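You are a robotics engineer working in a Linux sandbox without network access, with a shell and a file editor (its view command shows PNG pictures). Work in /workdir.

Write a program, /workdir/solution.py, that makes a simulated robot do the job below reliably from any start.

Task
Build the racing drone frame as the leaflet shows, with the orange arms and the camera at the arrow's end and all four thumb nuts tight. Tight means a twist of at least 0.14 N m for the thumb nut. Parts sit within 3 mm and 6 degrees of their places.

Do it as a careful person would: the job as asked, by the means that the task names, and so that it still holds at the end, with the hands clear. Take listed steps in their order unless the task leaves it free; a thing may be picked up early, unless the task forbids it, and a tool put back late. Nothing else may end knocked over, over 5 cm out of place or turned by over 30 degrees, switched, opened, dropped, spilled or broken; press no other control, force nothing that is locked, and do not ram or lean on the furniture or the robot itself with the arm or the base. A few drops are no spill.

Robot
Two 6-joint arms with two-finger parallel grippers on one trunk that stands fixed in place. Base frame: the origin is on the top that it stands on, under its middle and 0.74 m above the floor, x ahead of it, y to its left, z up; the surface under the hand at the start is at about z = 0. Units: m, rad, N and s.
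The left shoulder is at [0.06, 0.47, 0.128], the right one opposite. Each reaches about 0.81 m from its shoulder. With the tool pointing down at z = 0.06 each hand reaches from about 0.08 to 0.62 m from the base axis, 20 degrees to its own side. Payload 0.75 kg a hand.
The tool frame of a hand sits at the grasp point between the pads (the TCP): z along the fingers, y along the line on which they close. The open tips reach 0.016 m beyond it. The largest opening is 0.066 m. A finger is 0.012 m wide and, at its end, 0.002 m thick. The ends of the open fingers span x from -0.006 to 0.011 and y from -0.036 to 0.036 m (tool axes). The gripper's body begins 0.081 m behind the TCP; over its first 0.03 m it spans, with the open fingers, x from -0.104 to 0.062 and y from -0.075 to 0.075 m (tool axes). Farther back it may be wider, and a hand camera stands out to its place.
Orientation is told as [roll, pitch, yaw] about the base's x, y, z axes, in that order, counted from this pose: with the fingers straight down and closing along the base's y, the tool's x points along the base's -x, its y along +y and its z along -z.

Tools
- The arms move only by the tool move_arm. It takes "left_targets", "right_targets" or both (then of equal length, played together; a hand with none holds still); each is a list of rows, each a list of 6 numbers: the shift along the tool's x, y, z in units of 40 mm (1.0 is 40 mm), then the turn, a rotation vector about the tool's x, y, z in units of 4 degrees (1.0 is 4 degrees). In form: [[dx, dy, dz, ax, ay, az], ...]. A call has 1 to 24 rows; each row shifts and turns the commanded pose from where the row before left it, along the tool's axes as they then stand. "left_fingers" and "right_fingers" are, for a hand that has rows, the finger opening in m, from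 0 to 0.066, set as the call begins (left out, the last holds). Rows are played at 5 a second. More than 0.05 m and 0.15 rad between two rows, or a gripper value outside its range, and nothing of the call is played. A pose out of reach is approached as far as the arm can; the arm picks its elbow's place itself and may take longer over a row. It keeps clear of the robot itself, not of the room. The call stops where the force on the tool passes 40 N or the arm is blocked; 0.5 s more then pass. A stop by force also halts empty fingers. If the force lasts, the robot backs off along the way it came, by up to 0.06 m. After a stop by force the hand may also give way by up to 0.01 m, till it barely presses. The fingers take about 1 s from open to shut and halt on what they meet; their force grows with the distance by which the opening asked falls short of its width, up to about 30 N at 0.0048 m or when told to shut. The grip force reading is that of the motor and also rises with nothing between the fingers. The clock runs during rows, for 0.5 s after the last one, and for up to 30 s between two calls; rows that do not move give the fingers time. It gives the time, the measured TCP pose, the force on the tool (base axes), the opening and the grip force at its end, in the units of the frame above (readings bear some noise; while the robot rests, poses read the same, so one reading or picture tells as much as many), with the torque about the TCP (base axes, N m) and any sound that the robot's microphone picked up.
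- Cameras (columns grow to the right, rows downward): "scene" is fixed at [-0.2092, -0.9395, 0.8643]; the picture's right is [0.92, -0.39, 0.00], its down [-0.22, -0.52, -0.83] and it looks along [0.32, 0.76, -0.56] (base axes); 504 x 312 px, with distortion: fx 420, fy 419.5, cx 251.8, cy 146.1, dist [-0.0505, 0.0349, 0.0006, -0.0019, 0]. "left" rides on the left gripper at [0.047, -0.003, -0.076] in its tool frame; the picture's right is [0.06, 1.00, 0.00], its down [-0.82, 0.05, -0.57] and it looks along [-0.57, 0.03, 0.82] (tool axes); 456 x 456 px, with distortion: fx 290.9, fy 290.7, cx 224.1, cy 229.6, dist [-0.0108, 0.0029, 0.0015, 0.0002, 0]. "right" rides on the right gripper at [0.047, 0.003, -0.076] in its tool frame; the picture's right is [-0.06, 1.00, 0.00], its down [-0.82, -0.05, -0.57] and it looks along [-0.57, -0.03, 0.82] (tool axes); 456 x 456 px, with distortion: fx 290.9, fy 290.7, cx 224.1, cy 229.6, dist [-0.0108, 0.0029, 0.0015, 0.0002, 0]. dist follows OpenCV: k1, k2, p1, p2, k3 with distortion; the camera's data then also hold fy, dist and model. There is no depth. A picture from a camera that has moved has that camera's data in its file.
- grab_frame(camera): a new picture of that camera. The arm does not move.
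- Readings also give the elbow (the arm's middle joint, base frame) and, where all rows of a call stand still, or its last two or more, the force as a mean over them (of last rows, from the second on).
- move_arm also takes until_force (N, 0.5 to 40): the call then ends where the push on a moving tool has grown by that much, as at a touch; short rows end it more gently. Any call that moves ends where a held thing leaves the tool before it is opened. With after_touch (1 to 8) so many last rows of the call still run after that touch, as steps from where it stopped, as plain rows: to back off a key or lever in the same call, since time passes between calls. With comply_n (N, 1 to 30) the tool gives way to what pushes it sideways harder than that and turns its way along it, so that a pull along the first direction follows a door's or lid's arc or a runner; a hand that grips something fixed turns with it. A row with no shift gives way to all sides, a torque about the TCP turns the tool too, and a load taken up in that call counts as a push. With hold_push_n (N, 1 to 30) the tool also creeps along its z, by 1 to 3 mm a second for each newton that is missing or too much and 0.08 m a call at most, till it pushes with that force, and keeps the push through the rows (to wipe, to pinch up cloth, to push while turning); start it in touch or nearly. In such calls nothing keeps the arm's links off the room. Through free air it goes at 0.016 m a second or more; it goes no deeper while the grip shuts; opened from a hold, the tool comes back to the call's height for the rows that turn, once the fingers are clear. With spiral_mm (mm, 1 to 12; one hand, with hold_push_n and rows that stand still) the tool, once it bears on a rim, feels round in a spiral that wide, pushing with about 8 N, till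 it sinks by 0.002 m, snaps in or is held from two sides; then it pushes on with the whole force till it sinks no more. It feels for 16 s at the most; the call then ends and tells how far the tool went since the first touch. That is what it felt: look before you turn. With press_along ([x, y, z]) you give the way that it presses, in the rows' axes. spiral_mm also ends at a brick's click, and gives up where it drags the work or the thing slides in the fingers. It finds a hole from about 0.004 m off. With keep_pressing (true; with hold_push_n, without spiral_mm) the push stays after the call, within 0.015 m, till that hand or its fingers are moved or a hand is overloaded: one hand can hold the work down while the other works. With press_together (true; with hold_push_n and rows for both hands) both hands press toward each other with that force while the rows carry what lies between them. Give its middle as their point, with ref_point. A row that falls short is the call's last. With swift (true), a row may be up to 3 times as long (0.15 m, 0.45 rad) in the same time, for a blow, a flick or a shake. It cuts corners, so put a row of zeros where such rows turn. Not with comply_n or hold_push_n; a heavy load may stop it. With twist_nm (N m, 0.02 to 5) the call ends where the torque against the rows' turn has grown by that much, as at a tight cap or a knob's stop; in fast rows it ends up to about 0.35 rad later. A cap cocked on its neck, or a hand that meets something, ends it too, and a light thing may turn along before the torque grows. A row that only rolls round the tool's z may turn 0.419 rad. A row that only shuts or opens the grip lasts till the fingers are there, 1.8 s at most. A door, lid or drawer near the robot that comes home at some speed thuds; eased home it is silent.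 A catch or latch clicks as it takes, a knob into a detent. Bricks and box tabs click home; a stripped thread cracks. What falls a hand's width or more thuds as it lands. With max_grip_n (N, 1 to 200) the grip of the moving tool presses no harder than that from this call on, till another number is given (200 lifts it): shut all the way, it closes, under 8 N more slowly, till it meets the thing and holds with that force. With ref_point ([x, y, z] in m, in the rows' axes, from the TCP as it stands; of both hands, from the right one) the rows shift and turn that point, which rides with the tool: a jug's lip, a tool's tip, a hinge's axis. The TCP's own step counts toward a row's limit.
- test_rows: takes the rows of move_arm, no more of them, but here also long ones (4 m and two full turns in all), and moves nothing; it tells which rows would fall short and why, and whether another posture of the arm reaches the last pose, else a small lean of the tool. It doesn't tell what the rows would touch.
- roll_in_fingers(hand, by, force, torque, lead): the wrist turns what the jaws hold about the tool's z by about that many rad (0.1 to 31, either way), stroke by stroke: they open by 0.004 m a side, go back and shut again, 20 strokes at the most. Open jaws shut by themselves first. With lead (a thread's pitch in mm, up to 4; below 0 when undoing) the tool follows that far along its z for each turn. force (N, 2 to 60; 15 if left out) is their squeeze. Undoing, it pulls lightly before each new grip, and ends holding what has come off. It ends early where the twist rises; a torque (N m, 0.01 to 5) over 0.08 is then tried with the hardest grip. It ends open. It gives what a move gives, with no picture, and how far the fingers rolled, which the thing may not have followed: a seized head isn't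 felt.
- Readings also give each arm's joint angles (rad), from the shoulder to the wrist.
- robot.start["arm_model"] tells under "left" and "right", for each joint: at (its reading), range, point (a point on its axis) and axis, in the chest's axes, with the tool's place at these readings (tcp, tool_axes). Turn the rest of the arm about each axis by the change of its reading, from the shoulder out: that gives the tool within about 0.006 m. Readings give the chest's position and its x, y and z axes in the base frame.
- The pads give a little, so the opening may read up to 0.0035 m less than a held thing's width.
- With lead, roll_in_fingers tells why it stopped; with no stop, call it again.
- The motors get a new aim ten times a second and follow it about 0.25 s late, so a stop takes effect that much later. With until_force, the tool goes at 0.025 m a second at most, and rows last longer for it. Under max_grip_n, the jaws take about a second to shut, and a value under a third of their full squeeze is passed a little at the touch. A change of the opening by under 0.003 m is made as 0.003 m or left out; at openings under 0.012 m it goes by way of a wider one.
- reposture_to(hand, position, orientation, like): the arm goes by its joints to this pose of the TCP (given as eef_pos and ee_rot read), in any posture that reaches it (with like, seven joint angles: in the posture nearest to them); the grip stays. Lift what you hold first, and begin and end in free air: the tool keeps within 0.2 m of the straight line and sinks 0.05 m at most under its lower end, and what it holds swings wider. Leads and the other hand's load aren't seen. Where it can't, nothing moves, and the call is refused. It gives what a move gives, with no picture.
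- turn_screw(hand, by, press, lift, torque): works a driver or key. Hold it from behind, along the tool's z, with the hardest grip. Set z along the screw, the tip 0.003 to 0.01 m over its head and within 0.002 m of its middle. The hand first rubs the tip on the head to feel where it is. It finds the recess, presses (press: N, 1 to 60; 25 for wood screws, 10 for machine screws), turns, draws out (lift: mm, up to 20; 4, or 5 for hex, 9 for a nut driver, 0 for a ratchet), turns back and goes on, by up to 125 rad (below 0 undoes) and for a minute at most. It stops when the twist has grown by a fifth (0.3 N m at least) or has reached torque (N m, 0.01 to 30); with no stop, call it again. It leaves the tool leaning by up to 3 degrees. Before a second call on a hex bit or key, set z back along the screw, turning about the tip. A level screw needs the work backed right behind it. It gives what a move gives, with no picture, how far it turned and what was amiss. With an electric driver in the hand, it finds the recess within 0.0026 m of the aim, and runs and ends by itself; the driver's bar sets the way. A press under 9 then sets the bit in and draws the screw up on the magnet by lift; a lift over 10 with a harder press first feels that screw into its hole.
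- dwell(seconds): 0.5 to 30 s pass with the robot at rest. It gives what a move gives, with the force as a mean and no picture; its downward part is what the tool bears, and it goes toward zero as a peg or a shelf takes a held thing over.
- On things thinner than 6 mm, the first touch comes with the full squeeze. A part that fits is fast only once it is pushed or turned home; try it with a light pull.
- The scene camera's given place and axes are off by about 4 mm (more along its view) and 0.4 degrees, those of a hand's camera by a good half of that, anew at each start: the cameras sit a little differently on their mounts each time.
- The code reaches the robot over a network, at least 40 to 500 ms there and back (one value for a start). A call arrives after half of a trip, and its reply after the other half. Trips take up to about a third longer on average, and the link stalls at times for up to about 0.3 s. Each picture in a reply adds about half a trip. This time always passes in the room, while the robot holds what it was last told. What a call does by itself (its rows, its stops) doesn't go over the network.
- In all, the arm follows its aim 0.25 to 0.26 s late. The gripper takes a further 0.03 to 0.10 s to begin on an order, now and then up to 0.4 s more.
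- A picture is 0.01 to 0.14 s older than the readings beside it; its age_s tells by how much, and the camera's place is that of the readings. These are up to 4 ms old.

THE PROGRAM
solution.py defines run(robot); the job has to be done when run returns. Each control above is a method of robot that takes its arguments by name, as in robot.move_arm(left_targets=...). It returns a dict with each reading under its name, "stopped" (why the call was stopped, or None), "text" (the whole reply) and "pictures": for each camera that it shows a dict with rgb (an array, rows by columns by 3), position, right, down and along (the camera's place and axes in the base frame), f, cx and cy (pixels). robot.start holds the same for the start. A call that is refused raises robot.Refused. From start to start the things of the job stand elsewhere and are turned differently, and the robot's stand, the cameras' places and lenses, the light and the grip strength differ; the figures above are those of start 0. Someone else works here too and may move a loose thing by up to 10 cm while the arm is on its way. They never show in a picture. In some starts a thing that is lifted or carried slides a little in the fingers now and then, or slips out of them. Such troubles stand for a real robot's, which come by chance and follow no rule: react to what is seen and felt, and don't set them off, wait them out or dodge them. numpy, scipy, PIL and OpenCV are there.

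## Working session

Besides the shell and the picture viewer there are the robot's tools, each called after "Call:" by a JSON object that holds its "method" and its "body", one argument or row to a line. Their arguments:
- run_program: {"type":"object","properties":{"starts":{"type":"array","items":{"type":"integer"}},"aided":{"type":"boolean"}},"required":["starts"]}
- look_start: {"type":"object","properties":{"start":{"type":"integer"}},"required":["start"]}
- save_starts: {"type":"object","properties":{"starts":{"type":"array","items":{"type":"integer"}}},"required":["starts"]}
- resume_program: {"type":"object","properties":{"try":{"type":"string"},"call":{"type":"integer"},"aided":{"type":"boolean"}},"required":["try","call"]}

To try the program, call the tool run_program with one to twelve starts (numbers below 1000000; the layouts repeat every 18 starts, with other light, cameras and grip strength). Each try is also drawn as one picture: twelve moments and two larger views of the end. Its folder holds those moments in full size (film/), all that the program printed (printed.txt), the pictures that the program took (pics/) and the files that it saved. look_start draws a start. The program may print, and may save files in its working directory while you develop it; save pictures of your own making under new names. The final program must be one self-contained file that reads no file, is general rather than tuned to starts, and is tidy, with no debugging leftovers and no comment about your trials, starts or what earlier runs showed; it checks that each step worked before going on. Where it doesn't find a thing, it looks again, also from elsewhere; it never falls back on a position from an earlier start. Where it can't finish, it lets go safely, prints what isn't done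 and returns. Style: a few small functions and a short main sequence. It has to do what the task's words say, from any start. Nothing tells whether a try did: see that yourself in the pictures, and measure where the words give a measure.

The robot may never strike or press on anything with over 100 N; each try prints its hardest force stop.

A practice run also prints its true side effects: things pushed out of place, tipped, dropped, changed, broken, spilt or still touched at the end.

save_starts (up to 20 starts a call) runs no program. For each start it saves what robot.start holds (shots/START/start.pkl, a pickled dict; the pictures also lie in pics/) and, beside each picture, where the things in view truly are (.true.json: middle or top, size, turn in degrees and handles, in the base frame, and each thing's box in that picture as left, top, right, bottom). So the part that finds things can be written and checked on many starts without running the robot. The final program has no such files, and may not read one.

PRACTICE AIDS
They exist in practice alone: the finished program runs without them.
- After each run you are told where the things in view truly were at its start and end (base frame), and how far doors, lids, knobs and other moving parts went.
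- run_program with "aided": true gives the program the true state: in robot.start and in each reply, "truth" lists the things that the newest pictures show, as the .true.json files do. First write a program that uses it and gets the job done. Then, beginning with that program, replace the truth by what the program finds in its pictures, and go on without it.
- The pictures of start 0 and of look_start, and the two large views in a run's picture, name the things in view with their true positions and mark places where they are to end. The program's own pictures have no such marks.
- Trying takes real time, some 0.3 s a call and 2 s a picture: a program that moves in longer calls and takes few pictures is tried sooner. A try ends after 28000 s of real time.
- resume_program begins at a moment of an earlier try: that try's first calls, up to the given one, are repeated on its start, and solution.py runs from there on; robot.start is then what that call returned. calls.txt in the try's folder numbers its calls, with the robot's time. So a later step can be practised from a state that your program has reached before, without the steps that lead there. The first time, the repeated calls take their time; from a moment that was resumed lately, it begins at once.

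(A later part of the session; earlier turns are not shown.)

Call:
{"method": "run_program", "body": {
  "starts": [0],
  "aided": true
}}

```text
start 0: the program ran to its end; ended at 18 s after 19 calls; force stops 0; side effects: none; picture: runs/003_start0/film.png
truly, at the start (base frame, m): bottom plate middle [0.113, 0.211, 0.025], turned -11.0 degrees; motor arm middle [0.209, 0.285, 0.021], turned 86.0 degrees; motor arm middle [0.282, 0.319, 0.021], turned -92.0 degrees; motor arm middle [0.336, 0.325, 0.021], turned -95.0 degrees; motor arm middle [0.395, 0.321, 0.021], turned 92.0 degrees; camera deck middle [0.33, 0.119, 0.011], turned 147.0 degrees; top plate middle [0.176, 0.032, 0.008], turned 46.0 degrees; spacer middle [0.465, -0.285, 0.012], turned -144.0 degrees; spacer middle [0.372, -0.208, 0.012], turned 68.0 degrees; spacer middle [0.11, -0.155, 0.012], turned 154.0 degrees; spacer middle [0.16, -0.132, 0.012], turned 109.0 degrees; thumb nut middle [0.155, -0.167, 0.007], turned -90.0 degrees; thumb nut middle [0.329, -0.207, 0.007], turned -123.0 degrees; thumb nut middle [0.329, -0.25, 0.007], turned -89.0 degrees; thumb nut middle [0.4, -0.165, 0.007], turned -113.0 degrees; racing frame leaflet middle [0.604, 0.063, 0.133], turned -92.0 degrees
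truly, at the end (base frame, m): bottom plate middle [0.113, 0.211, 0.025], turned -11.0 degrees; motor arm middle [0.209, 0.285, 0.021], turned 86.0 degrees; motor arm middle [0.282, 0.319, 0.021], turned -92.0 degrees; motor arm middle [0.336, 0.325, 0.021], turned -95.0 degrees; motor arm middle [0.395, 0.321, 0.021], turned 92.0 degrees; camera deck middle [0.33, 0.119, 0.011], turned 147.0 degrees; top plate middle [0.176, 0.032, 0.008], turned 46.0 degrees; spacer middle [0.465, -0.285, 0.012], turned -144.0 degrees; spacer middle [0.372, -0.208, 0.012], turned 68.0 degrees; spacer middle [0.11, -0.155, 0.012], turned 154.0 degrees; thumb nut middle [0.329, -0.207, 0.007], turned -123.0 degrees; thumb nut middle [0.329, -0.25, 0.007], turned -89.0 degrees; thumb nut middle [0.4, -0.165, 0.007], turned -113.0 degrees; racing frame leaflet middle [0.604, 0.063, 0.133], turned -92.0 degrees; push-on propeller middle [0.303, -0.385, 0.008], turned -95.0 degrees; push-on propeller middle [0.245, -0.385, 0.008], turned -84.0 degrees
right t 2.2 err mm [ 1.9  2.2 -2.2] deg [0.4  0.52 0.28] F [9.4, 6.3, 3.9] None []
time: 2.2
left_eef_pos: [0.2883, 0.3037, 0.3385]
left_ee_rot: [0.007, 0.003, -0.002]
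left_force: [0.6, -1.0, 1.4]
left_torque: [0.07, 0.22, -0.06]
left_grip_width: 0.0659
left_grasp_force: 0.0
left_joint angles: [0.632, -0.187, 0.0, 1.403, -0.002, 1.934, 0.628]
left_elbow: [0.0621, 0.468, 0.4341]
right_eef_pos: [0.3019, -0.2978, 0.2478]
right_ee_rot: [0.007, 0.009, 0.005]
right_force: [9.4, 6.3, 3.9]
right_torque: [0.17, -0.24, -0.04]
right_grip_width: 0.0659
right_grasp_force: 0.1
right_joint angles: [0.611, -0.202, 0.0, 1.728, 0.012, 1.62, 0.606]
right_elbow: [0.0579, -0.4711, 0.4339]
right joints allow a turn about the tool's z of: [2.443, -3.665]
chest position: [-0.0, -0.0, 0.1279]
chest axes: [[1.0, 0.0, 0.0], [0.0, 1.0, 0.0], [0.0, 0.0, 1.0]]
dict_keys(['stopped', 'text', 'time', 'left_eef_pos', 'left_ee_rot', 'left_force', 'left_torque', 'left_grip_width', 'left_grasp_force', 'left_joint angles', 'left_elbow', 'right_eef_pos', 'right_ee_rot', 'right_force', 'right_torque', 'right_grip_width', 'right_grasp_force', 'right_joint angles', 'right_elbow', "right joints allow a turn about the tool's z of", 'chest position', 'chest axes', 'truth', 'pictures'])
left t 4.5 err mm [-1.9  1.8  1. ] deg [ 0.27  0.34 -0.02] F [-7.1, 12.3, -6.7] None []
left t 6.4 err mm [ -0.9  -0.5 -10.5] deg [1.03 1.03 0.19] F [-6.1, 4.7, -5.0] None []
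left t 7.8 err mm [-1.5 37.3 -3.2] deg [0.38 0.34 0.14] F [-9.2, 9.0, -4.0] None []
left t 9.1 err mm [ -1.1 135.5  -1.6] deg [-0.    0.06  0.17] F [-3.8, 5.4, -1.1] None []
left t 10.8 err mm [ -0.5 138.1 -22.1] deg [1.74 1.42 0.09] F [12.2, -13.1, 1.4] None []
left t 12.3 err mm [ -0.9 134.7 -15.5] deg [1.25 1.14 0.15] F [9.0, -7.9, 0.2] None []
left t 14.2 err mm [ -0.6 134.  -12.6] deg [0.65 1.26 0.11] F [10.3, -5.5, -0.2] None []
left t 15.7 err mm [ -2.2 136.9  -8.5] deg [0.54 1.15 0.19] F [8.9, -4.2, -2.5] None []
left t 17.8 err mm [ -1.6 140.6   0.8] deg [ 0.27 -0.06 -0.02] F [-6.4, 8.4, -0.1] None []
taken
dict_keys(['stopped', 'text', 'taken', 'truth', 'pictures'])
```

```bash
cd /workdir; ls -R runs/003_start0 | head -60; cat runs/003_start0/calls.txt | cut -c1-200; cat > dev/mont.py <<'E'
import sys, cv2, numpy as np, glob
out=sys.argv[1]; cols=int(sys.argv[2]); sc=float(sys.argv[3]); fs=sys.argv[4:]
ims=[]
for f in fs:
    im=cv2.imread(f); im=cv2.resize(im,None,fx=sc,fy=sc,interpolation=cv2.INTER_CUBIC if sc>1 else cv2.INTER_AREA)
    cv2.putText(im,f.split('/')[-1][:-4],(3,12),0,0.45,(0,255,255),1)
    ims.append(im)
h=max(i.shape[0] for i in ims); w=max(i.shape[1] for i in ims)
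ims=[cv2.copyMakeBorder(i,0,h-i.shape[0],0,w-i.shape[1],0) for i in ims]
while len(ims)%cols: ims.append(np.zeros_like(ims[0]))
cv2.imwrite(out,np.vstack([np.hstack(ims[i:i+cols]) for i in range(0,len(ims),cols)]))
E
python3 dev/mont.py dev/m.png 3 1 $(ls runs/003_start0/pics/*left.png | tail -9)
```

```text
runs/003_start0:
calls.txt
film
film.png
pics
printed.txt
solution.py

runs/003_start0/film:
00_0s.png
01_0s.png
02_6s.png
03_6s.png
04_6s.png
05_12s.png
06_12s.png
07_18s.png
08_18s.png
09_18s.png
10_18s.png
11_18s.png

runs/003_start0/pics:
000_left.json
000_left.png
000_right.json
000_right.png
000_scene.json
000_scene.png
003_left.json
003_left.png
006_left.json
006_left.png
008_left.json
008_left.png
010_left.json
010_left.png
012_left.json
012_left.png
015_left.json
015_left.png
017_left.json
017_left.png
019_left.json
019_left.png
022_left.json
022_left.png
1 2.2 s move_arm
2 4.5 s move_arm
3 4.6 s grab_frame
4 6.4 s move_arm
5 6.5 s grab_frame
6 7.8 s move_arm
7 8.0 s grab_frame
8 9.1 s move_arm
9 9.2 s grab_frame
10 10.8 s move_arm
11 11.0 s grab_frame
12 12.3 s move_arm
13 12.7 s grab_frame
14 14.2 s move_arm
15 14.4 s grab_frame
16 15.7 s move_arm
17 15.9 s grab_frame
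18 17.8 s move_arm
19 17.9 s grab_frame
```

View /workdir/dev/m.png

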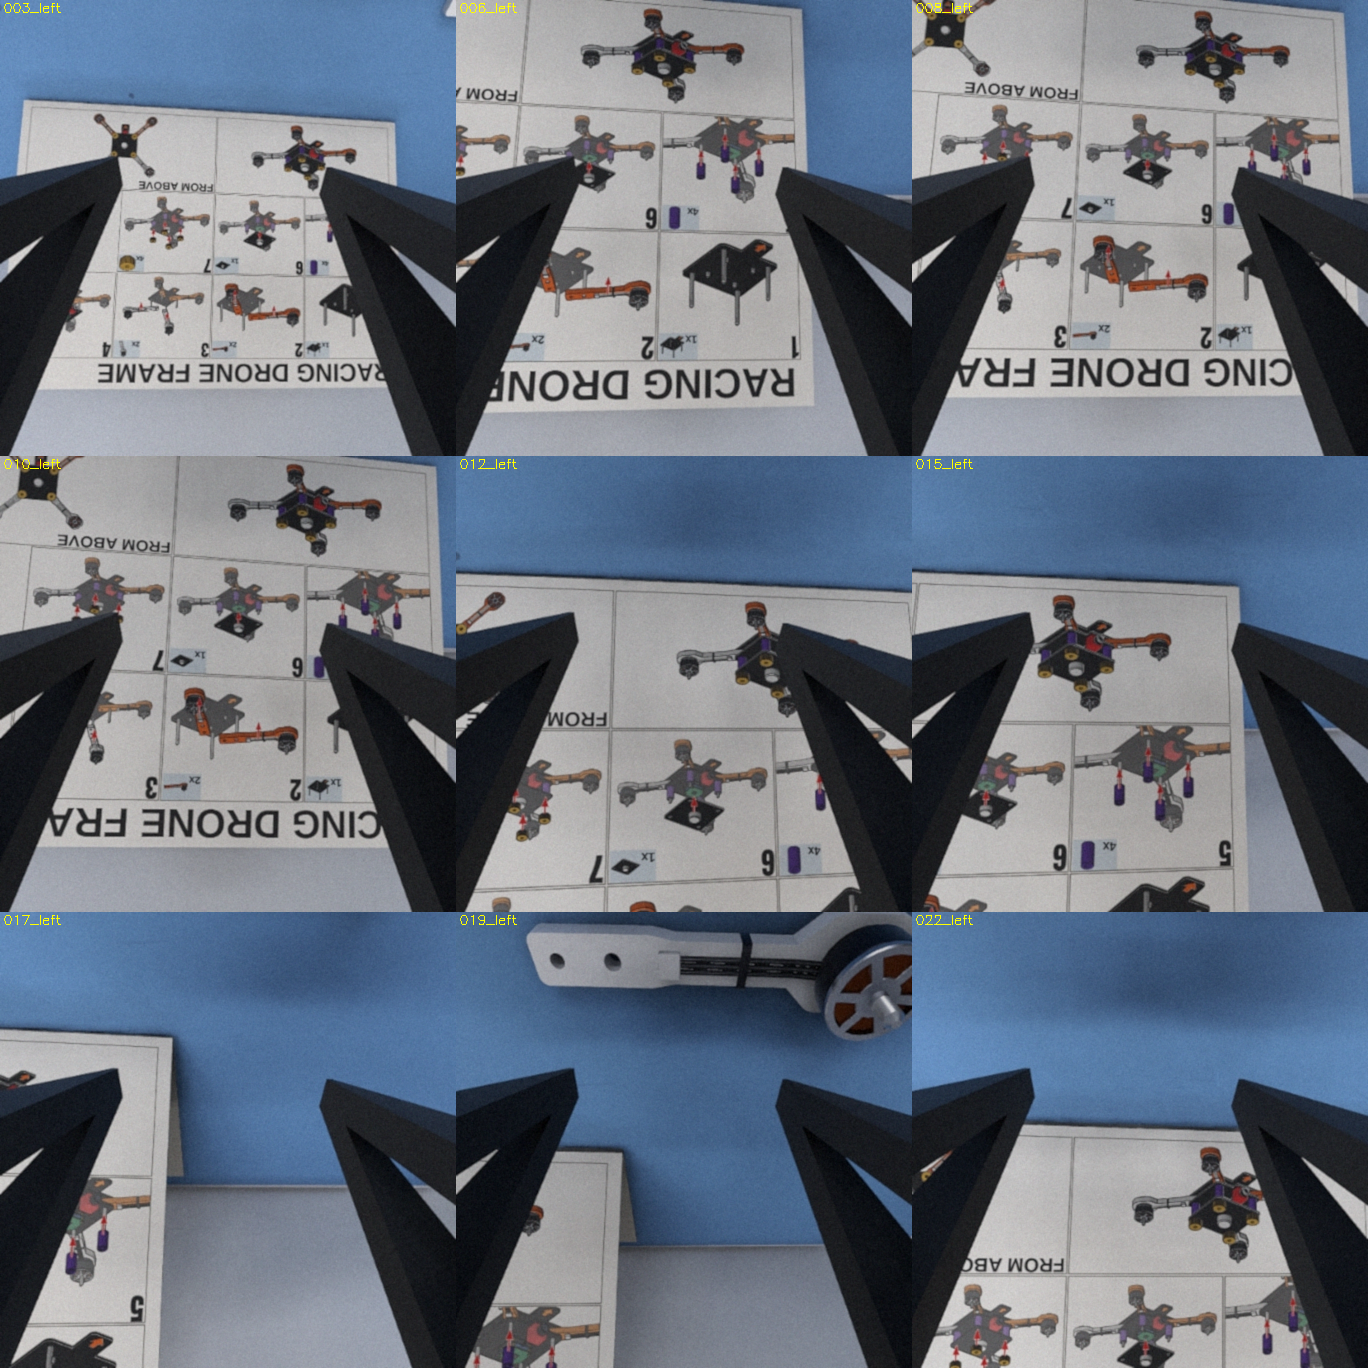

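```bash
cd /workdir; python3 -c "
import cv2,numpy as np
ims=[cv2.resize(cv2.imread(f'runs/003_start0/pics/{n}_left.png')[::-1,::-1],None,fx=1.7,fy=1.7,interpolation=cv2.INTER_CUBIC) for n in ['003','006','010','015']]
cv2.imwrite('dev/m.png',np.vstack([np.hstack(ims[:2]),np.hstack(ims[2:])]))"
```

```text
(no output)
```

View /workdir/dev/m.png

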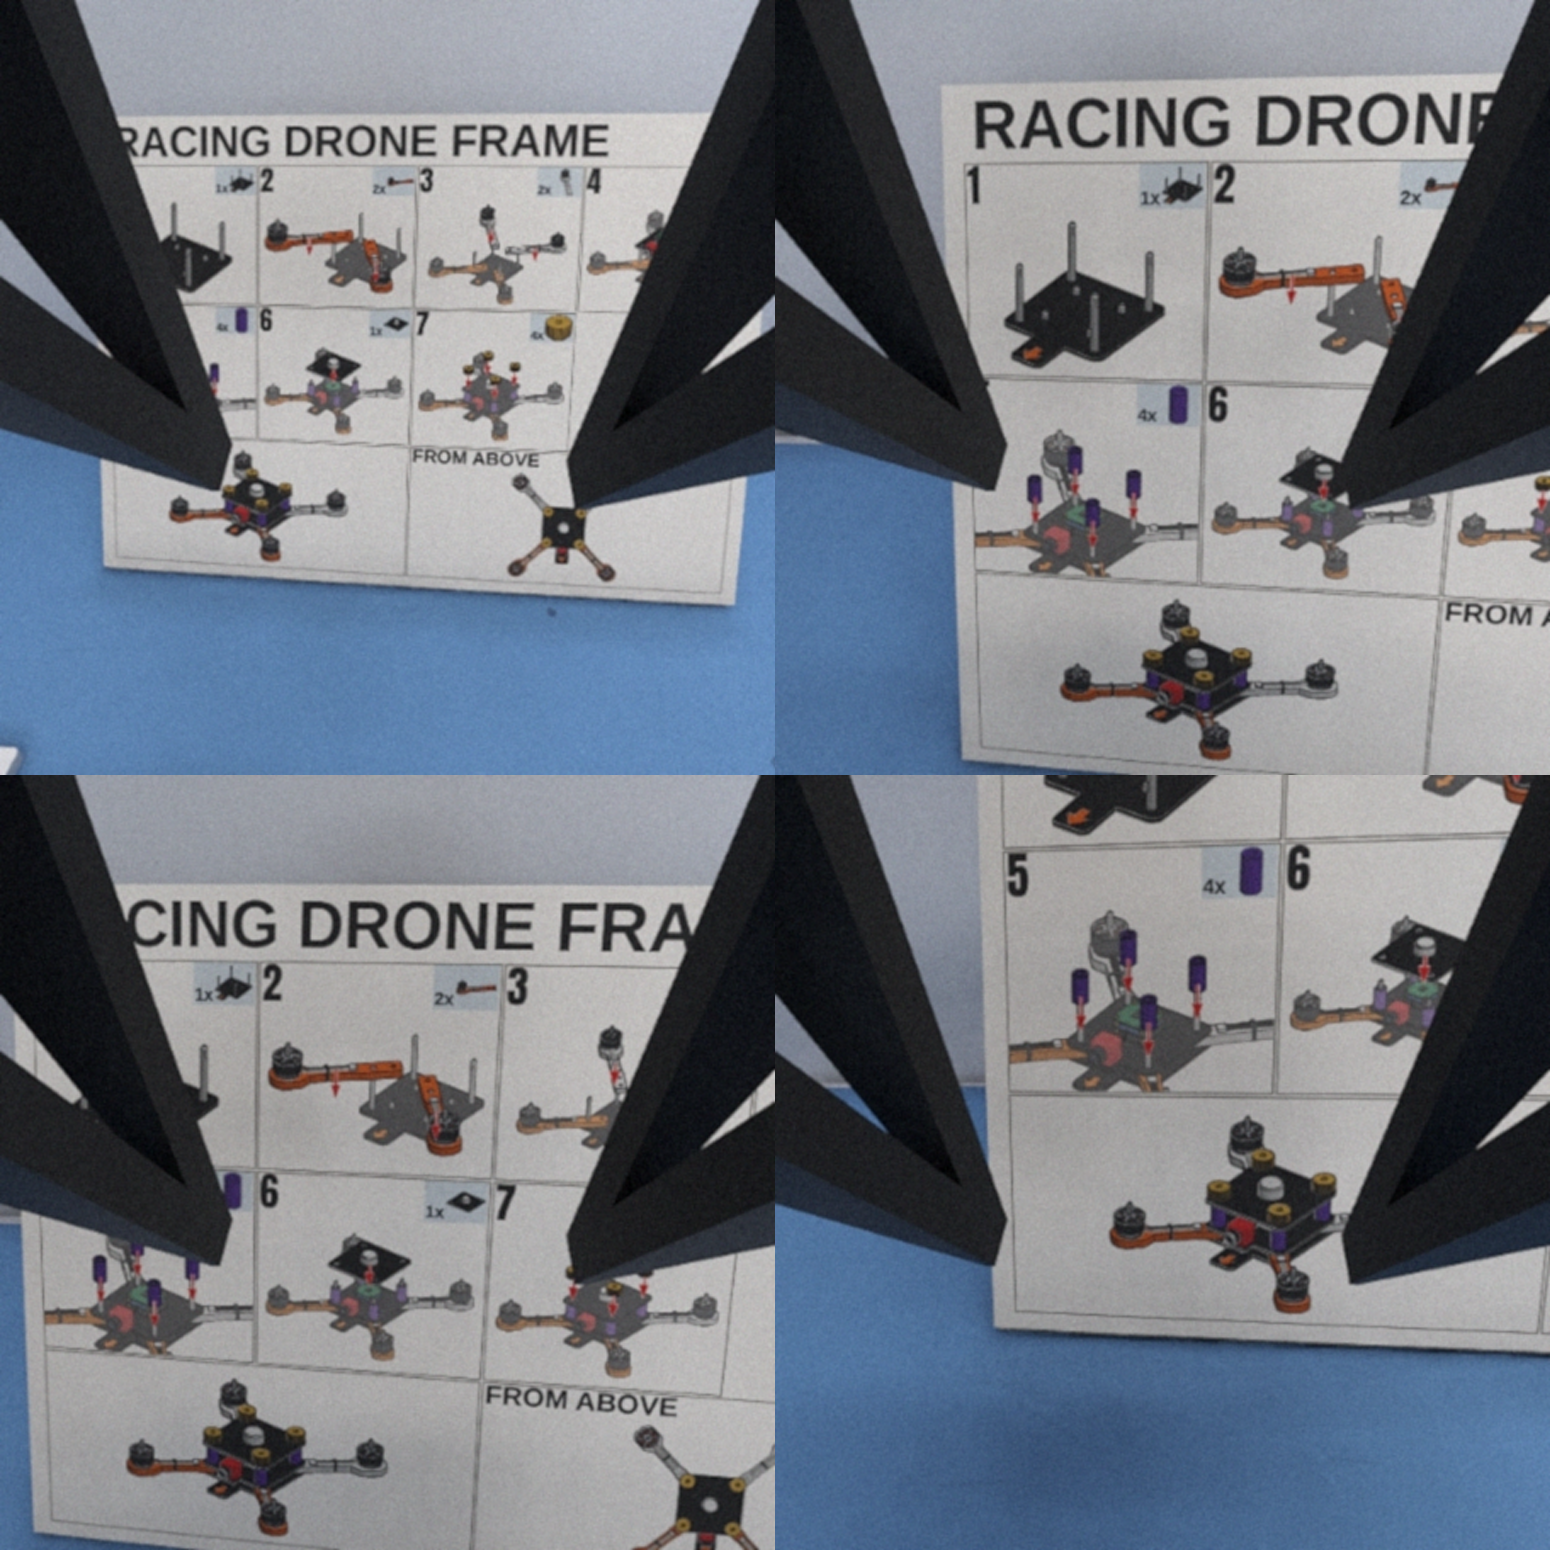

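View /workdir/runs/003_start0/film.png

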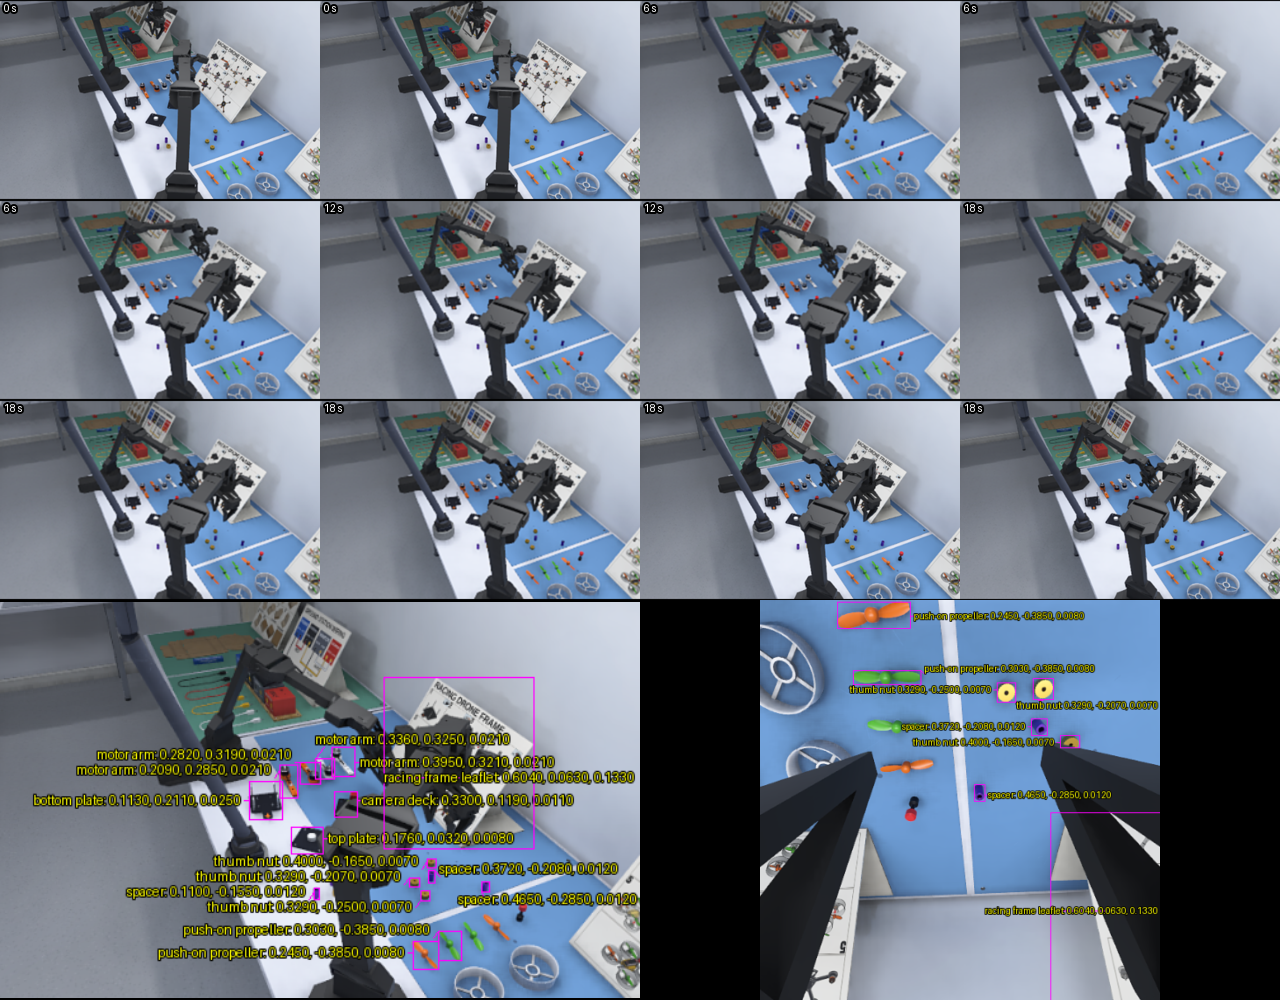

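```bash
cd /workdir; grep -ho '"racing frame leaflet", "centre": [^]]*]' shots/*/pics/*.true.json | sort | uniq -c; cat > dev/kin.py <<'E'
import numpy as np
from scipy.spatial.transform import Rotation as Rot
R0=np.diag([-1.,1.,-1.])
def rot(r=0,p=0,y=0): return Rot.from_euler('xyz',[r,p,y]).as_matrix()@R0
J=[0,1,3,4,5,6]
class Kin:
    def __init__(s,start,side):
        m=start['arm_model'][side]; c=np.array(start['chest position'])
        s.at=np.array(m['at'])[J]; s.pt=np.array(m['point'])[J]+c; s.ax=np.array(m['axis'])[J]
        s.ax/=np.linalg.norm(s.ax,axis=1)[:,None]
        s.tcp=np.array(m['tcp'])+c; s.R=Rot.from_matrix(np.array(m['tool_axes']).T).as_matrix(); s.lim=np.array(m['range'])[J]
    def fk(s,q,jac=False):
        R=np.eye(3); t=np.zeros(3); A=[];P=[]
        for i in range(6):
            A.append(R@s.ax[i]); P.append(R@s.pt[i]+t)
            Ri=Rot.from_rotvec(s.ax[i]*(q[i]-s.at[i])).as_matrix()
            t=t+R@(s.pt[i]-Ri@s.pt[i]); R=R@Ri
        p=R@s.tcp+t
        if jac:
            A=np.array(A);P=np.array(P)
            return p,R@s.R,np.vstack([np.cross(A,p-P).T,A.T]),P,A
        return p,R@s.R
    def ik(s,p,R,q):
        q=np.array(q,float)
        for _ in range(40):
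            pp,RR,Jm,_,_=s.fk(q,True)
            e=np.r_[p-pp,Rot.from_matrix(R@RR.T).as_rotvec()]
            if np.abs(e).max()<1e-7: break
            d=np.linalg.solve(Jm.T@Jm+1e-6*np.eye(6),Jm.T@e)
            q+=d*min(1,0.4/np.abs(d).max())
        return q,np.abs(e).max()<1e-4 and (q>s.lim[:,0]).all() and (q<s.lim[:,1]).all()
E
python3 - <<'E'
import sys,pickle; sys.path.insert(0,'/workdir/dev')
from kin import *
np.set_printoptions(precision=4,suppress=True,linewidth=160)
for st in (0,1,5):
  s=pickle.load(open(f'/workdir/shots/{st}/start.pkl','rb'))
  for side in ('left','right'):
    k=Kin(s,side)
    p,R,Jm,P,A=k.fk(np.zeros(6),True)
    print(side,'tcp',p,'R',R.ravel()); print(np.c_[P,A])
    c=s['pictures'][side]; Rt=rot(*s[side+'_ee_rot']); 
    print('cam in tool',k.R.T@(c['position']-s[side+'_eef_pos']), (k.R.T@np.c_[c['right'],c['down'],c['along']]).T.ravel(),c['f'],c['cx'],c['cy'],c['fy'],c['dist'])
E
```

```text
      3 "racing frame leaflet", "centre": [0.535, 0.032, 0.133]
      3 "racing frame leaflet", "centre": [0.542, 0.168, 0.133]
      3 "racing frame leaflet", "centre": [0.546, 0.186, 0.133]
      3 "racing frame leaflet", "centre": [0.562, 0.049, 0.133]
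      3 "racing frame leaflet", "centre": [0.57, 0.134, 0.133]
      3 "racing frame leaflet", "centre": [0.577, -0.003, 0.133]
      3 "racing frame leaflet", "centre": [0.604, 0.063, 0.133]
      3 "racing frame leaflet", "centre": [0.628, 0.184, 0.133]
      3 "racing frame leaflet", "centre": [0.629, 0.13, 0.133]
left tcp [0.1195 0.47   0.9276] R [ 1.      0.0009 -0.0008 -0.0009  1.      0.0001  0.0008 -0.0001  1.    ]
[[ 0.06    0.47    0.0799  0.      0.     -1.    ]
 [ 0.06    0.47    0.1279 -0.      1.      0.    ]
 [ 0.1195  0.47    0.428  -0.      1.     -0.    ]
 [ 0.1195  0.47    0.6279 -0.     -0.     -1.    ]
 [ 0.1196  0.47    0.7279  0.      1.     -0.    ]
 [ 0.1195  0.4701  0.8326  0.     -0.0001 -1.    ]]
cam in tool [ 0.047  -0.0035 -0.0757] [ 0.059   0.9982  0.     -0.8167  0.0482 -0.575  -0.574   0.0339  0.8181] 290.9 224.1 229.6 290.7 [-0.0108  0.0029  0.0015  0.0002  0.    ]
right tcp [ 0.1195 -0.47    0.9278] R [ 1.     -0.0009 -0.0008  0.0009  1.     -0.      0.0008  0.      1.    ]
[[ 0.06   -0.47    0.0799  0.      0.      1.    ]
 [ 0.06   -0.47    0.1279 -0.0001  1.      0.    ]
 [ 0.1195 -0.47    0.4279 -0.0001  1.      0.    ]
 [ 0.1195 -0.47    0.6279  0.0001 -0.      1.    ]
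 [ 0.1195 -0.47    0.7279 -0.0001  1.      0.    ]
 [ 0.1195 -0.47    0.8328 -0.     -0.      1.    ]]
cam in tool [ 0.0465  0.0025 -0.0762] [-0.0606  0.9982 -0.0001 -0.8167 -0.0498 -0.5749 -0.5739 -0.0347  0.8182] 290.9 224.1 229.6 290.7 [-0.0108  0.0029  0.0015  0.0002  0.    ]
left tcp [0.1193 0.4699 0.9278] R [ 1.      0.0007 -0.0009 -0.0007  1.     -0.      0.0009  0.      1.    ]
[[ 0.0599  0.47    0.0799  0.      0.     -1.    ]
 [ 0.0599  0.47    0.1279  0.      1.      0.    ]
 [ 0.1194  0.47    0.428   0.      1.     -0.    ]
 [ 0.1194  0.47    0.628   0.     -0.     -1.    ]
 [ 0.1194  0.47    0.728  -0.0001  1.     -0.    ]
 [ 0.1194  0.4699  0.8328  0.0001  0.     -1.    ]]
cam in tool [ 0.046  -0.0021 -0.0758] [ 0.0591  0.9982  0.0004 -0.816   0.0486 -0.576  -0.5751  0.0337  0.8175] 290.9 224.1 229.6 290.7 [-0.0108  0.0029  0.0015  0.0002  0.    ]
right tcp [ 0.1193 -0.4699  0.9278] R [ 1.     -0.0008 -0.0009  0.0009  1.      0.0001  0.0009 -0.0001  1.    ]
[[ 0.0599 -0.47    0.0799  0.      0.      1.    ]
 [ 0.0599 -0.47    0.1279  0.0001  1.      0.    ]
 [ 0.1194 -0.47    0.428   0.0001  1.      0.    ]
 [ 0.1194 -0.4699  0.628  -0.      0.      1.    ]
 [ 0.1195 -0.47    0.728  -0.      1.     -0.0001]
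 [ 0.1195 -0.4699  0.8327 -0.      0.0001  1.    ]]
cam in tool [ 0.0471  0.0031 -0.0759] [-0.0607  0.9981  0.0001 -0.8159 -0.0495 -0.576  -0.575  -0.0352  0.8174] 290.9 224.1 229.6 290.7 [-0.0108  0.0029  0.0015  0.0002  0.    ]
left tcp [0.1194 0.47   0.9278] R [ 1.      0.0009 -0.0009 -0.0009  1.     -0.      0.0009  0.      1.    ]
[[ 0.0601  0.47    0.0801  0.      0.     -1.    ]
 [ 0.0601  0.47    0.1281  0.      1.      0.    ]
 [ 0.1197  0.47    0.4281  0.      1.     -0.    ]
 [ 0.1196  0.47    0.6281  0.0001  0.0001 -1.    ]
 [ 0.1196  0.47    0.7281  0.0001  1.      0.0001]
 [ 0.1195  0.4699  0.8328  0.0001  0.0001 -1.    ]]
cam in tool [ 0.0475 -0.0037 -0.0757] [ 0.0603  0.9982 -0.0013 -0.8173  0.0486 -0.5742 -0.573   0.0357  0.8186] 290.9 224.1 229.6 290.7 [-0.0108  0.0029  0.0015  0.0002  0.    ]
right tcp [ 0.1195 -0.4699  0.9279] R [ 1.     -0.0009 -0.0008  0.0009  1.      0.0001  0.0008 -0.0001  1.    ]
[[ 0.0601 -0.47    0.0801  0.      0.      1.    ]
 [ 0.0601 -0.47    0.1281 -0.      1.      0.    ]
 [ 0.1196 -0.47    0.4281 -0.      1.      0.    ]
 [ 0.1197 -0.47    0.6282  0.      0.      1.    ]
 [ 0.1196 -0.47    0.7282  0.0001  1.     -0.0001]
 [ 0.1197 -0.4699  0.8329  0.      0.0001  1.    ]]
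cam in tool [ 0.047   0.0022 -0.076 ] [-0.0595  0.9982 -0.0014 -0.8171 -0.0494 -0.5744 -0.5735 -0.033   0.8185] 290.9 224.1 229.6 290.7 [-0.0108  0.0029  0.0015  0.0002  0.    ]
```

```bash
cd /workdir; cat > dev/base.py <<'E'
import numpy as np, cv2, pickle
from scipy.spatial.transform import Rotation as Rot
np.set_printoptions(precision=4,suppress=True,linewidth=160)
R0=np.diag([-1.,1.,-1.])
LOG=[]
def rot(r=0,p=0,y=0): return Rot.from_euler('xyz',[r,p,y]).as_matrix()@R0
def dump(robot): pickle.dump((robot.start,LOG),open('log.pkl','wb'))
class Arm:
    def __init__(s,robot,side):
        s.robot=robot; s.side=side; s.take(robot.start); s.cp=s.p.copy(); s.cR=s.R.copy(); s.k=Kin(robot.start,side)
    def take(s,r):
        s.r=r; s.p=np.array(r[s.side+'_eef_pos']); s.R=rot(*r[s.side+'_ee_rot']); s.q=np.array(r[s.side+'_joint angles'])[J]
    def rows(s,p,R,step=0.035,turn=0.12,hold=0):
        dp=np.array(p)-s.cp; rv=Rot.from_matrix(s.cR.T@R).as_rotvec()
        n=int(max(1,np.ceil(np.linalg.norm(dp)/step),np.ceil(np.linalg.norm(rv)/turn)))
        out=[]
        for i in range(n):
            Ri=s.cR@Rot.from_rotvec(rv*i/n).as_matrix()
            out.append([*(Ri.T@dp/n/0.04),*(np.degrees(rv/n)/4)])
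        return [[float(v) for v in r] for r in out]+[[0.]*6]*hold
    def go(s,p,R,fingers=None,step=0.035,turn=0.12,hold=0,quiet=False,**kw):
        rows=s.rows(p,R,step,turn,hold)
        for i in range(0,len(rows),24):
            a={s.side+'_targets':rows[i:i+24]}
            if fingers is not None: a[s.side+'_fingers']=fingers
            r=s.robot.move_arm(**a,**kw); s.take(r)
        s.cp=np.array(p,float); s.cR=R
        LOG.append(('move',s.side,s.cp,s.cR,r))
        if not quiet: print(s.side,'t',r['time'],'err mm',np.round((s.p-s.cp)*1e3,1),'deg',np.round(np.degrees(Rot.from_matrix(s.R@s.cR.T).as_rotvec()),2),'F',r[s.side+'_force'],r[s.side+'_grip_width'],r['stopped'])
        return r
    def pic(s,tag=''):
        r=s.robot.grab_frame(camera=s.side); LOG.append(('pic',s.side,tag,s.r,r)); return r['pictures'][s.side]
E
cat > dev/p1.py <<'E'
def orbit(A,c,tag,views):
    for yaw,pitch,h in views:
        R=Rot.from_euler('z',yaw).as_matrix()@rot(0,pitch,0)
        along=R@np.array([-0.574,0,0.818]); cam=np.array(c)-along*h+R@np.array([-0.817,0,-0.575])*h*0.22
        p=cam-R@np.array([0.047,0,-0.076])
        q,ok=A.k.ik(p,R,A.q)
        if not ok or p[2]<0.075: print('skip',tag,yaw,pitch,h,ok,p); continue
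        A.go(p,R,hold=1); A.pic(tag)
def run(robot):
    L=Arm(robot,'left'); Rr=Arm(robot,'right')
    Rr.go([0.3,-0.45,0.25],rot())
    V=[(0,0,0.2),(0.8,0,0.18),(0.8,0.5,0.2),(0,0.5,0.19),(-0.8,0.5,0.19),(-0.8,0,0.18),(-1.6,0,0.18),(-1.6,0.5,0.19),(-2.4,0,0.18),(-1.6,0,0.25),(-0.8,0,0.25)]
    orbit(L,[0.312,0.039,0.015],'plate',V)
    orbit(L,[0.267,0.177,0.01],'orange',V)
    L.go([0.3,0.45,0.25],rot())
    V=[(-a,b,c) for a,b,c in V]
    orbit(Rr,[0.312,-0.088,0.01],'deck',V)
    orbit(Rr,[0.169,-0.092,0.01],'top',[v for v in V if v[1]==0 and v[0]<2])
    orbit(Rr,[0.29,-0.272,0.01],'small',V)
    dump(robot)
E
cat dev/kin.py dev/base.py dev/p1.py > solution.py
```

```text
(no output)
```

Call:
{"method": "run_program", "body": {
  "starts": [2],
  "aided": true
}}

```text
start 2: the program ran to its end; ended at 144 s after 98 calls; force stops 0; side effects: none; picture: runs/004_start2/film.png
truly, at the start (base frame, m): bottom plate middle [0.312, 0.039, 0.025], turned -80.0 degrees; motor arm middle [0.156, 0.245, 0.021], turned 79.0 degrees; motor arm middle [0.267, 0.177, 0.021], turned -70.0 degrees; motor arm middle [0.348, 0.221, 0.021], turned -85.0 degrees; motor arm middle [0.431, 0.23, 0.021], turned 85.0 degrees; camera deck middle [0.312, -0.088, 0.011], turned 81.0 degrees; top plate middle [0.169, -0.092, 0.008], turned 90.0 degrees; spacer middle [0.098, -0.088, 0.012], turned -154.0 degrees; spacer middle [0.262, -0.272, 0.012], turned -128.0 degrees; spacer middle [0.289, -0.183, 0.012], turned 26.0 degrees; spacer middle [0.403, -0.055, 0.012], turned -128.0 degrees; thumb nut middle [0.318, -0.273, 0.007], turned -83.0 degrees; thumb nut middle [0.205, -0.27, 0.007], turned -75.0 degrees; thumb nut middle [0.362, -0.185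, 0.007], turned -93.0 degrees; thumb nut middle [0.474, -0.228, 0.007], turned -97.0 degrees; video antenna middle [0.43, -0.435, 0.023], turned -90.0 degrees
truly, at the end (base frame, m): bottom plate middle [0.312, 0.039, 0.025], turned -80.0 degrees; motor arm middle [0.156, 0.245, 0.021], turned 79.0 degrees; motor arm middle [0.267, 0.177, 0.021], turned -70.0 degrees; motor arm middle [0.348, 0.221, 0.021], turned -85.0 degrees; motor arm middle [0.431, 0.23, 0.021], turned 85.0 degrees; camera deck middle [0.312, -0.088, 0.011], turned 81.0 degrees; top plate middle [0.169, -0.092, 0.008], turned 90.0 degrees; spacer middle [0.098, -0.088, 0.012], turned -154.0 degrees; spacer middle [0.262, -0.272, 0.012], turned -128.0 degrees; spacer middle [0.289, -0.183, 0.012], turned 26.0 degrees; spacer middle [0.403, -0.055, 0.012], turned -128.0 degrees; thumb nut middle [0.318, -0.273, 0.007], turned -83.0 degrees; thumb nut middle [0.205, -0.27, 0.007], turned -75.0 degrees; thumb nut middle [0.362, -0.185, 0.007], turned -93.0 degrees; thumb nut middle [0.474, -0.228, 0.007], turned -97.0 degrees; push-on propeller middle [0.253, -0.435, 0.008], turned -95.0 degrees
err mm [-1.8 -2.   1.5] deg [-0.33 -0.16  0.4 ] F [-7.4, -13.0, -1.7] 0.066 None
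right t 70.7 err mm [ 1.5  1.9 -8.2] deg [-0.71  0.08  0.13] F [10.1, 10.4, -0.6] 0.066 None
right t 73.7 err mm [ 0.6 -1.5  1.7] deg [-0.2  -0.17 -0.41] F [-10.2, -10.6, -0.9] 0.066 None
right t 76.7 err mm [ 0.9 -0.2  1.2] deg [ 0.09 -0.23 -0.29] F [-14.7, -22.7, -4.1] 0.066 None
right t 79.2 err mm [ 0.8 -0.3 -8.7] deg [-1.31  0.71 -0.17] F [9.2, 12.8, 0.7] 0.066 None
right t 82.2 err mm [-1.1 -1.9 -6.1] deg [-0.93  0.49 -0.06] F [-2.2, -3.0, -4.1] 0.066 None
right t 84.7 err mm [ 1.2 -1.5  1.2] deg [ 0.12 -0.15 -0.2 ] F [-10.7, -23.4, -3.5] 0.066 None
right t 87.9 err mm [  1.2   0.6 -10.5] deg [-1.14  0.2  -0.23] F [10.1, 13.7, 0.9] 0.066 None
right t 90.8 err mm [ 1.5  2.  -9.5] deg [-0.82  0.6   0.4 ] F [8.2, 12.1, 1.9] 0.066 None
right t 93.8 err mm [ 1.7  0.5 -8. ] deg [-0.98  0.55  0.17] F [8.7, 12.2, 2.8] 0.066 None
right t 96.7 err mm [ 2.4  0.1 -0.9] deg [-0.4  -0.52  0.17] F [1.7, 7.9, 2.4] 0.066 None
right t 99.7 err mm [-0.3 -3.6  0.8] deg [-0.21 -0.69  0.23] F [-2.9, -12.2, -2.3] 0.066 None
right t 104.0 err mm [ 0.9  1.4 -7.4] deg [-1.09 -0.3  -0.17] F [2.0, 13.3, -1.6] 0.066 None
right t 107.0 err mm [ 0.8  0.7 -7.3] deg [-1.08 -0.43 -0.4 ] F [2.7, 10.5, -0.8] 0.066 None
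right t 109.1 err mm [ -1.   -3.6 -10.2] deg [-1.61  0.06  0.23] F [-1.1, -1.6, -8.3] 0.066 None
right t 112.0 err mm [ 1.4 -3.1 -2.1] deg [-0.56 -0.58 -0.06] F [-1.9, -8.4, -5.6] 0.066 None
right t 115.0 err mm [ 0.8  1.3 -1.2] deg [-0.52  0.17  0.46] F [7.3, 9.3, 1.7] 0.066 None
right t 117.9 err mm [-1.8 -3.5  1.1] deg [0.   0.   0.46] F [-8.3, -6.6, -1.7] 0.066 None
right t 120.5 err mm [-2.3 -0.8  1.1] deg [ 0.29 -0.21  0.15] F [-10.3, -4.2, -2.1] 0.066 None
right t 123.4 err mm [-0.6 -1.5  1.1] deg [ 0.25 -0.23 -0.48] F [-11.0, -6.1, -2.6] 0.066 None
right t 126.4 err mm [-0.1 -2.   1.4] deg [ 0.32 -0.17 -0.4 ] F [-6.1, -5.5, -1.2] 0.066 None
right t 128.9 err mm [ 1.4  2.1 -1.9] deg [-0.45  0.44  0.17] F [7.7, 8.7, 1.1] 0.066 None
right t 131.9 err mm [-2.1 -1.1  1.5] deg [ 0.24 -0.22  0.06] F [-6.3, -3.7, -1.4] 0.066 None
right t 134.4 err mm [-0.8 -1.6  1.8] deg [ 0.58 -0.24 -0.15] F [-6.9, -9.2, -3.1] 0.066 None
right t 137.6 err mm [ 1.4  1.2 -2.2] deg [-0.1   0.48  0.06] F [8.8, 6.4, 0.8] 0.066 None
right t 140.5 err mm [-2.3 -0.3 -6.8] deg [-0.02  0.69  0.46] F [0.3, 1.8, -7.5] 0.066 None
right t 143.5 err mm [ 2.4  0.5 -1.6] deg [ 0.   -0.16  0.06] F [9.0, 5.6, 2.0] 0.066 None
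```

```bash
cd /workdir; ls runs/ runs/*start2
```

```text
runs/:
002_start1
003_start0
004_start2

runs/004_start2:
calls.txt
film
film.png
log.pkl
pics
printed.txt
solution.py
```

```bash
cd /workdir; head -30 runs/004_start2/printed.txt; cat > dev/lg.py <<'E'
import pickle,sys,numpy as np,cv2
sys.path.insert(0,'/workdir/dev')
from kin import *
np.set_printoptions(precision=4,suppress=True,linewidth=160)
def load(run):
    import glob
    return pickle.load(open(glob.glob(f'/workdir/runs/{run}*/log.pkl')[0],'rb'))
def sheet(ims,out='/workdir/dev/m.png',cols=3,sc=1.0,names=None):
    o=[]
    for i,im in enumerate(ims):
        im=np.ascontiguousarray(im[...,::-1]) if im.ndim==3 else cv2.cvtColor(im,cv2.COLOR_GRAY2BGR)
        im=cv2.resize(im,None,fx=sc,fy=sc,interpolation=cv2.INTER_CUBIC if sc>1 else cv2.INTER_AREA)
        cv2.putText(im,str(names[i] if names else i),(3,12),0,0.45,(0,255,255),1); o.append(im)
    h=max(i.shape[0] for i in o); w=max(i.shape[1] for i in o)
    o=[cv2.copyMakeBorder(i,0,h-i.shape[0],0,w-i.shape[1],0) for i in o]
    while len(o)%cols: o.append(np.zeros_like(o[0]))
    cv2.imwrite(out,np.vstack([np.hstack(o[i:i+cols]) for i in range(0,len(o),cols)]))
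E
cd dev; python3 -c "
from lg import *
s,L=load('004')
for tag in ['plate','orange','deck','top','small']:
    P=[e[4]['pictures'][e[1]]['rgb'] for e in L if e[0]=='pic' and e[2]==tag]
    print(tag,len(P))
    sheet([p[40:290,90:360] for p in P[:6]],f'/workdir/dev/m_{tag}.png',3,2)
print(L[1][4]['truth'])
"
```

```text
right t 2.3 err mm [ 3.6 -0.2 -2.1] deg [ 0.4   0.23 -0.  ] F [10.0, 1.3, 4.9] 0.066 None
left t 4.2 err mm [2.4 0.3 0.8] deg [ 0.    0.   -0.11] F [3.4, -6.4, 3.6] 0.066 None
left t 7.1 err mm [-0.7  1.6  5.2] deg [-0.2  -0.37 -0.06] F [-5.2, 10.7, -1.2] 0.066 None
left t 9.7 err mm [  1.6  -0.8 -10. ] deg [0.6  0.54 0.31] F [10.2, -10.9, -1.1] 0.066 None
left t 12.6 err mm [1.6 0.9 4.9] deg [-0.35  0.06  0.59] F [-13.0, 14.8, -3.9] 0.066 None
skip plate -0.8 0.5 0.19 False [0.3295 0.021  0.1192]
left t 15.8 err mm [ 0.4  0.3 -9.9] deg [1.22 0.63 0.34] F [8.4, -13.5, 0.1] 0.066 None
left t 18.7 err mm [-0.8  1.7 -9.2] deg [0.99 0.54 0.  ] F [-1.8, 2.4, -4.5] 0.066 None
skip plate -1.6 0.5 0.19 False [0.3113 0.0139 0.1192]
left t 21.7 err mm [-0.8  0.3  4.6] deg [-0.46 -0.43  0.23] F [-9.0, 11.7, -2.7] 0.066 None
left t 24.6 err mm [ 1.5 -1.5 -9.1] deg [ 0.82  0.43 -0.34] F [7.4, -12.3, 1.8] 0.066 None
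left t 27.6 err mm [ 1.9 -1.8 -8.6] deg [ 1.06  0.31 -0.06] F [7.7, -12.1, 0.7] 0.066 None
left t 30.5 err mm [ 0.1 -0.5 -4.5] deg [ 0.63  0.4  -0.23] F [5.2, -10.4, 0.9] 0.066 None
left t 33.5 err mm [-1.4  2.7  2.5] deg [-0.57 -0.17 -0.23] F [-4.5, 7.2, -0.4] 0.066 None
left t 36.0 err mm [ 1.5 -0.2  2.3] deg [-0.64 -0.57  0.01] F [2.7, -1.3, 1.2] 0.066 None
left t 39.0 err mm [-0.5  1.3  3. ] deg [-0.55 -0.29  0.3 ] F [-7.8, 7.3, -1.3] 0.066 None
left t 41.9 err mm [-0.1  1.5  3.1] deg [-0.73 -0.07  0.3 ] F [-7.9, 10.4, -2.1] 0.066 None
left t 44.5 err mm [ 1.1 -0.8 -4.4] deg [0.49 0.48 0.11] F [6.9, -8.3, 0.3] 0.066 None
left t 47.4 err mm [-2.   1.8 -3.5] deg [0.18 0.22 0.17] F [-3.8, 2.7, -3.3] 0.066 None
left t 50.0 err mm [-0.1  1.9  3.5] deg [-0.75 -0.23  0.04] F [-4.5, 10.4, -2.1] 0.066 None
left t 53.1 err mm [ 0.9  0.3 -5.2] deg [ 0.31  0.59 -0.  ] F [6.7, -9.4, -0.4] 0.066 None
left t 56.1 err mm [-2.   1.4 -8. ] deg [ 0.66  0.95 -0.34] F [0.4, -1.0, -6.4] 0.066 None
left t 59.0 err mm [ 1.6  0.1 -2.8] deg [ 0.12  0.2  -0.29] F [7.8, -8.7, 0.8] 0.066 None
left t 62.0 err mm [-4.9  1.7 -2.4] deg [-1.03 -0.11 -0.17] F [-4.7, 0.3, -5.4] 0.066 None
right t 65.2 err mm [-1.6 -5.2 -0.2] deg [-0.29 -0.11 -0.11] F [-7.0, -12.6, -3.2] 0.066 None
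right t 68.2 err mm [-1.8 -2.   1.5] deg [-0.33 -0.16  0.4 ] F [-7.4, -13.0, -1.7] 0.066 None
right t 70.7 err mm [ 1.5  1.9 -8.2] deg [-0.71  0.08  0.13] F [10.1, 10.4, -0.6] 0.066 None
right t 73.7 err mm [ 0.6 -1.5  1.7] deg [-0.2  -0.17 -0.41] F [-10.2, -10.6, -0.9] 0.066 None
right t 76.7 err mm [ 0.9 -0.2  1.2] deg [ 0.09 -0.23 -0.29] F [-14.7, -22.7, -4.1] 0.066 None
right t 79.2 err mm [ 0.8 -0.3 -8.7] deg [-1.31  0.71 -0.17] F [9.2, 12.8, 0.7] 0.066 None
plate 9
orange 11
deck 11
top 6
small 11
[{'name': 'bottom plate', 'centre': [0.312, 0.039, 0.025], 'size': [0.084, 0.116, 0.05], 'yaw': -80.0, 'tilt': 0, 'foot_top_z': [0.0, 0.05]}, {'name': 'motor arm', 'centre': [0.156, 0.245, 0.021], 'size': [0.122, 0.031, 0.045], 'yaw': 79.0, 'tilt': 3, 'foot_top_z': [-0.005, 0.046]}, {'name': 'motor arm', 'centre': [0.267, 0.177, 0.021], 'size': [0.122, 0.031, 0.045], 'yaw': -70.0, 'tilt': 3, 'foot_top_z': [-0.005, 0.046]}, {'name': 'motor arm', 'centre': [0.348, 0.221, 0.021], 'size': [0.122, 0.031, 0.045], 'yaw': -85.0, 'tilt': 3, 'foot_top_z': [-0.005, 0.046]}, {'name': 'motor arm', 'centre': [0.431, 0.23, 0.021], 'size': [0.122, 0.031, 0.045], 'yaw': 85.0, 'tilt': 3, 'foot_top_z': [-0.005, 0.046]}, {'name': 'camera deck', 'centre': [0.312, -0.088, 0.011], 'size': [0.084, 0.102, 0.022], 'yaw': 81.0, 'tilt': 0, 'foot_top_z': [0.0, 0.022]}, {'name': 'top plate', 'centre': [0.169, -0.092, 0.008], 'size': [0.084, 0.084, 0.016], 'yaw': 90.0, 'tilt': 0, 'foot_top_z': [0.0, 0.016]}, {'name': 'spacer', 'centre': [0.098, -0.088, 0.012], 'size': [0.012, 0.012, 0.024], 'yaw': -154.0, 'tilt': 0, 'foot_top_z': [0.0, 0.024]}, {'name': 'spacer', 'centre': [0.262, -0.272, 0.012], 'size': [0.012, 0.012, 0.024], 'yaw': -128.0, 'tilt': 0, 'foot_top_z': [0.0, 0.024]}, {'name': 'spacer', 'centre':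 [0.289, -0.183, 0.012], 'size': [0.012, 0.012, 0.024], 'yaw': 26.0, 'tilt': 0, 'foot_top_z': [0.0, 0.024]}, {'name': 'spacer', 'centre': [0.403, -0.055, 0.012], 'size': [0.012, 0.012, 0.024], 'yaw': -128.0, 'tilt': 0, 'foot_top_z': [0.0, 0.024]}, {'name': 'thumb nut', 'centre': [0.318, -0.273, 0.007], 'size': [0.019, 0.02, 0.013], 'yaw': -83.0, 'tilt': 0, 'foot_top_z': [0.0, 0.013]}, {'name': 'thumb nut', 'centre': [0.205, -0.27, 0.007], 'size': [0.019, 0.02, 0.013], 'yaw': -75.0, 'tilt': 0, 'foot_top_z': [0.0, 0.013]}, {'name': 'thumb nut', 'centre': [0.362, -0.185, 0.007], 'size': [0.019, 0.02, 0.013], 'yaw': -93.0, 'tilt': 0, 'foot_top_z': [0.0, 0.013]}, {'name': 'thumb nut', 'centre': [0.474, -0.228, 0.007], 'size': [0.019, 0.02, 0.013], 'yaw': -97.0, 'tilt': 0, 'foot_top_z': [0.0, 0.013]}, {'name': 'push-on propeller', 'centre': [0.311, -0.435, 0.008], 'size': [0.076, 0.013, 0.016], 'yaw': -98.0, 'tilt': 0, 'foot_top_z': [0.0, 0.016]}]
```

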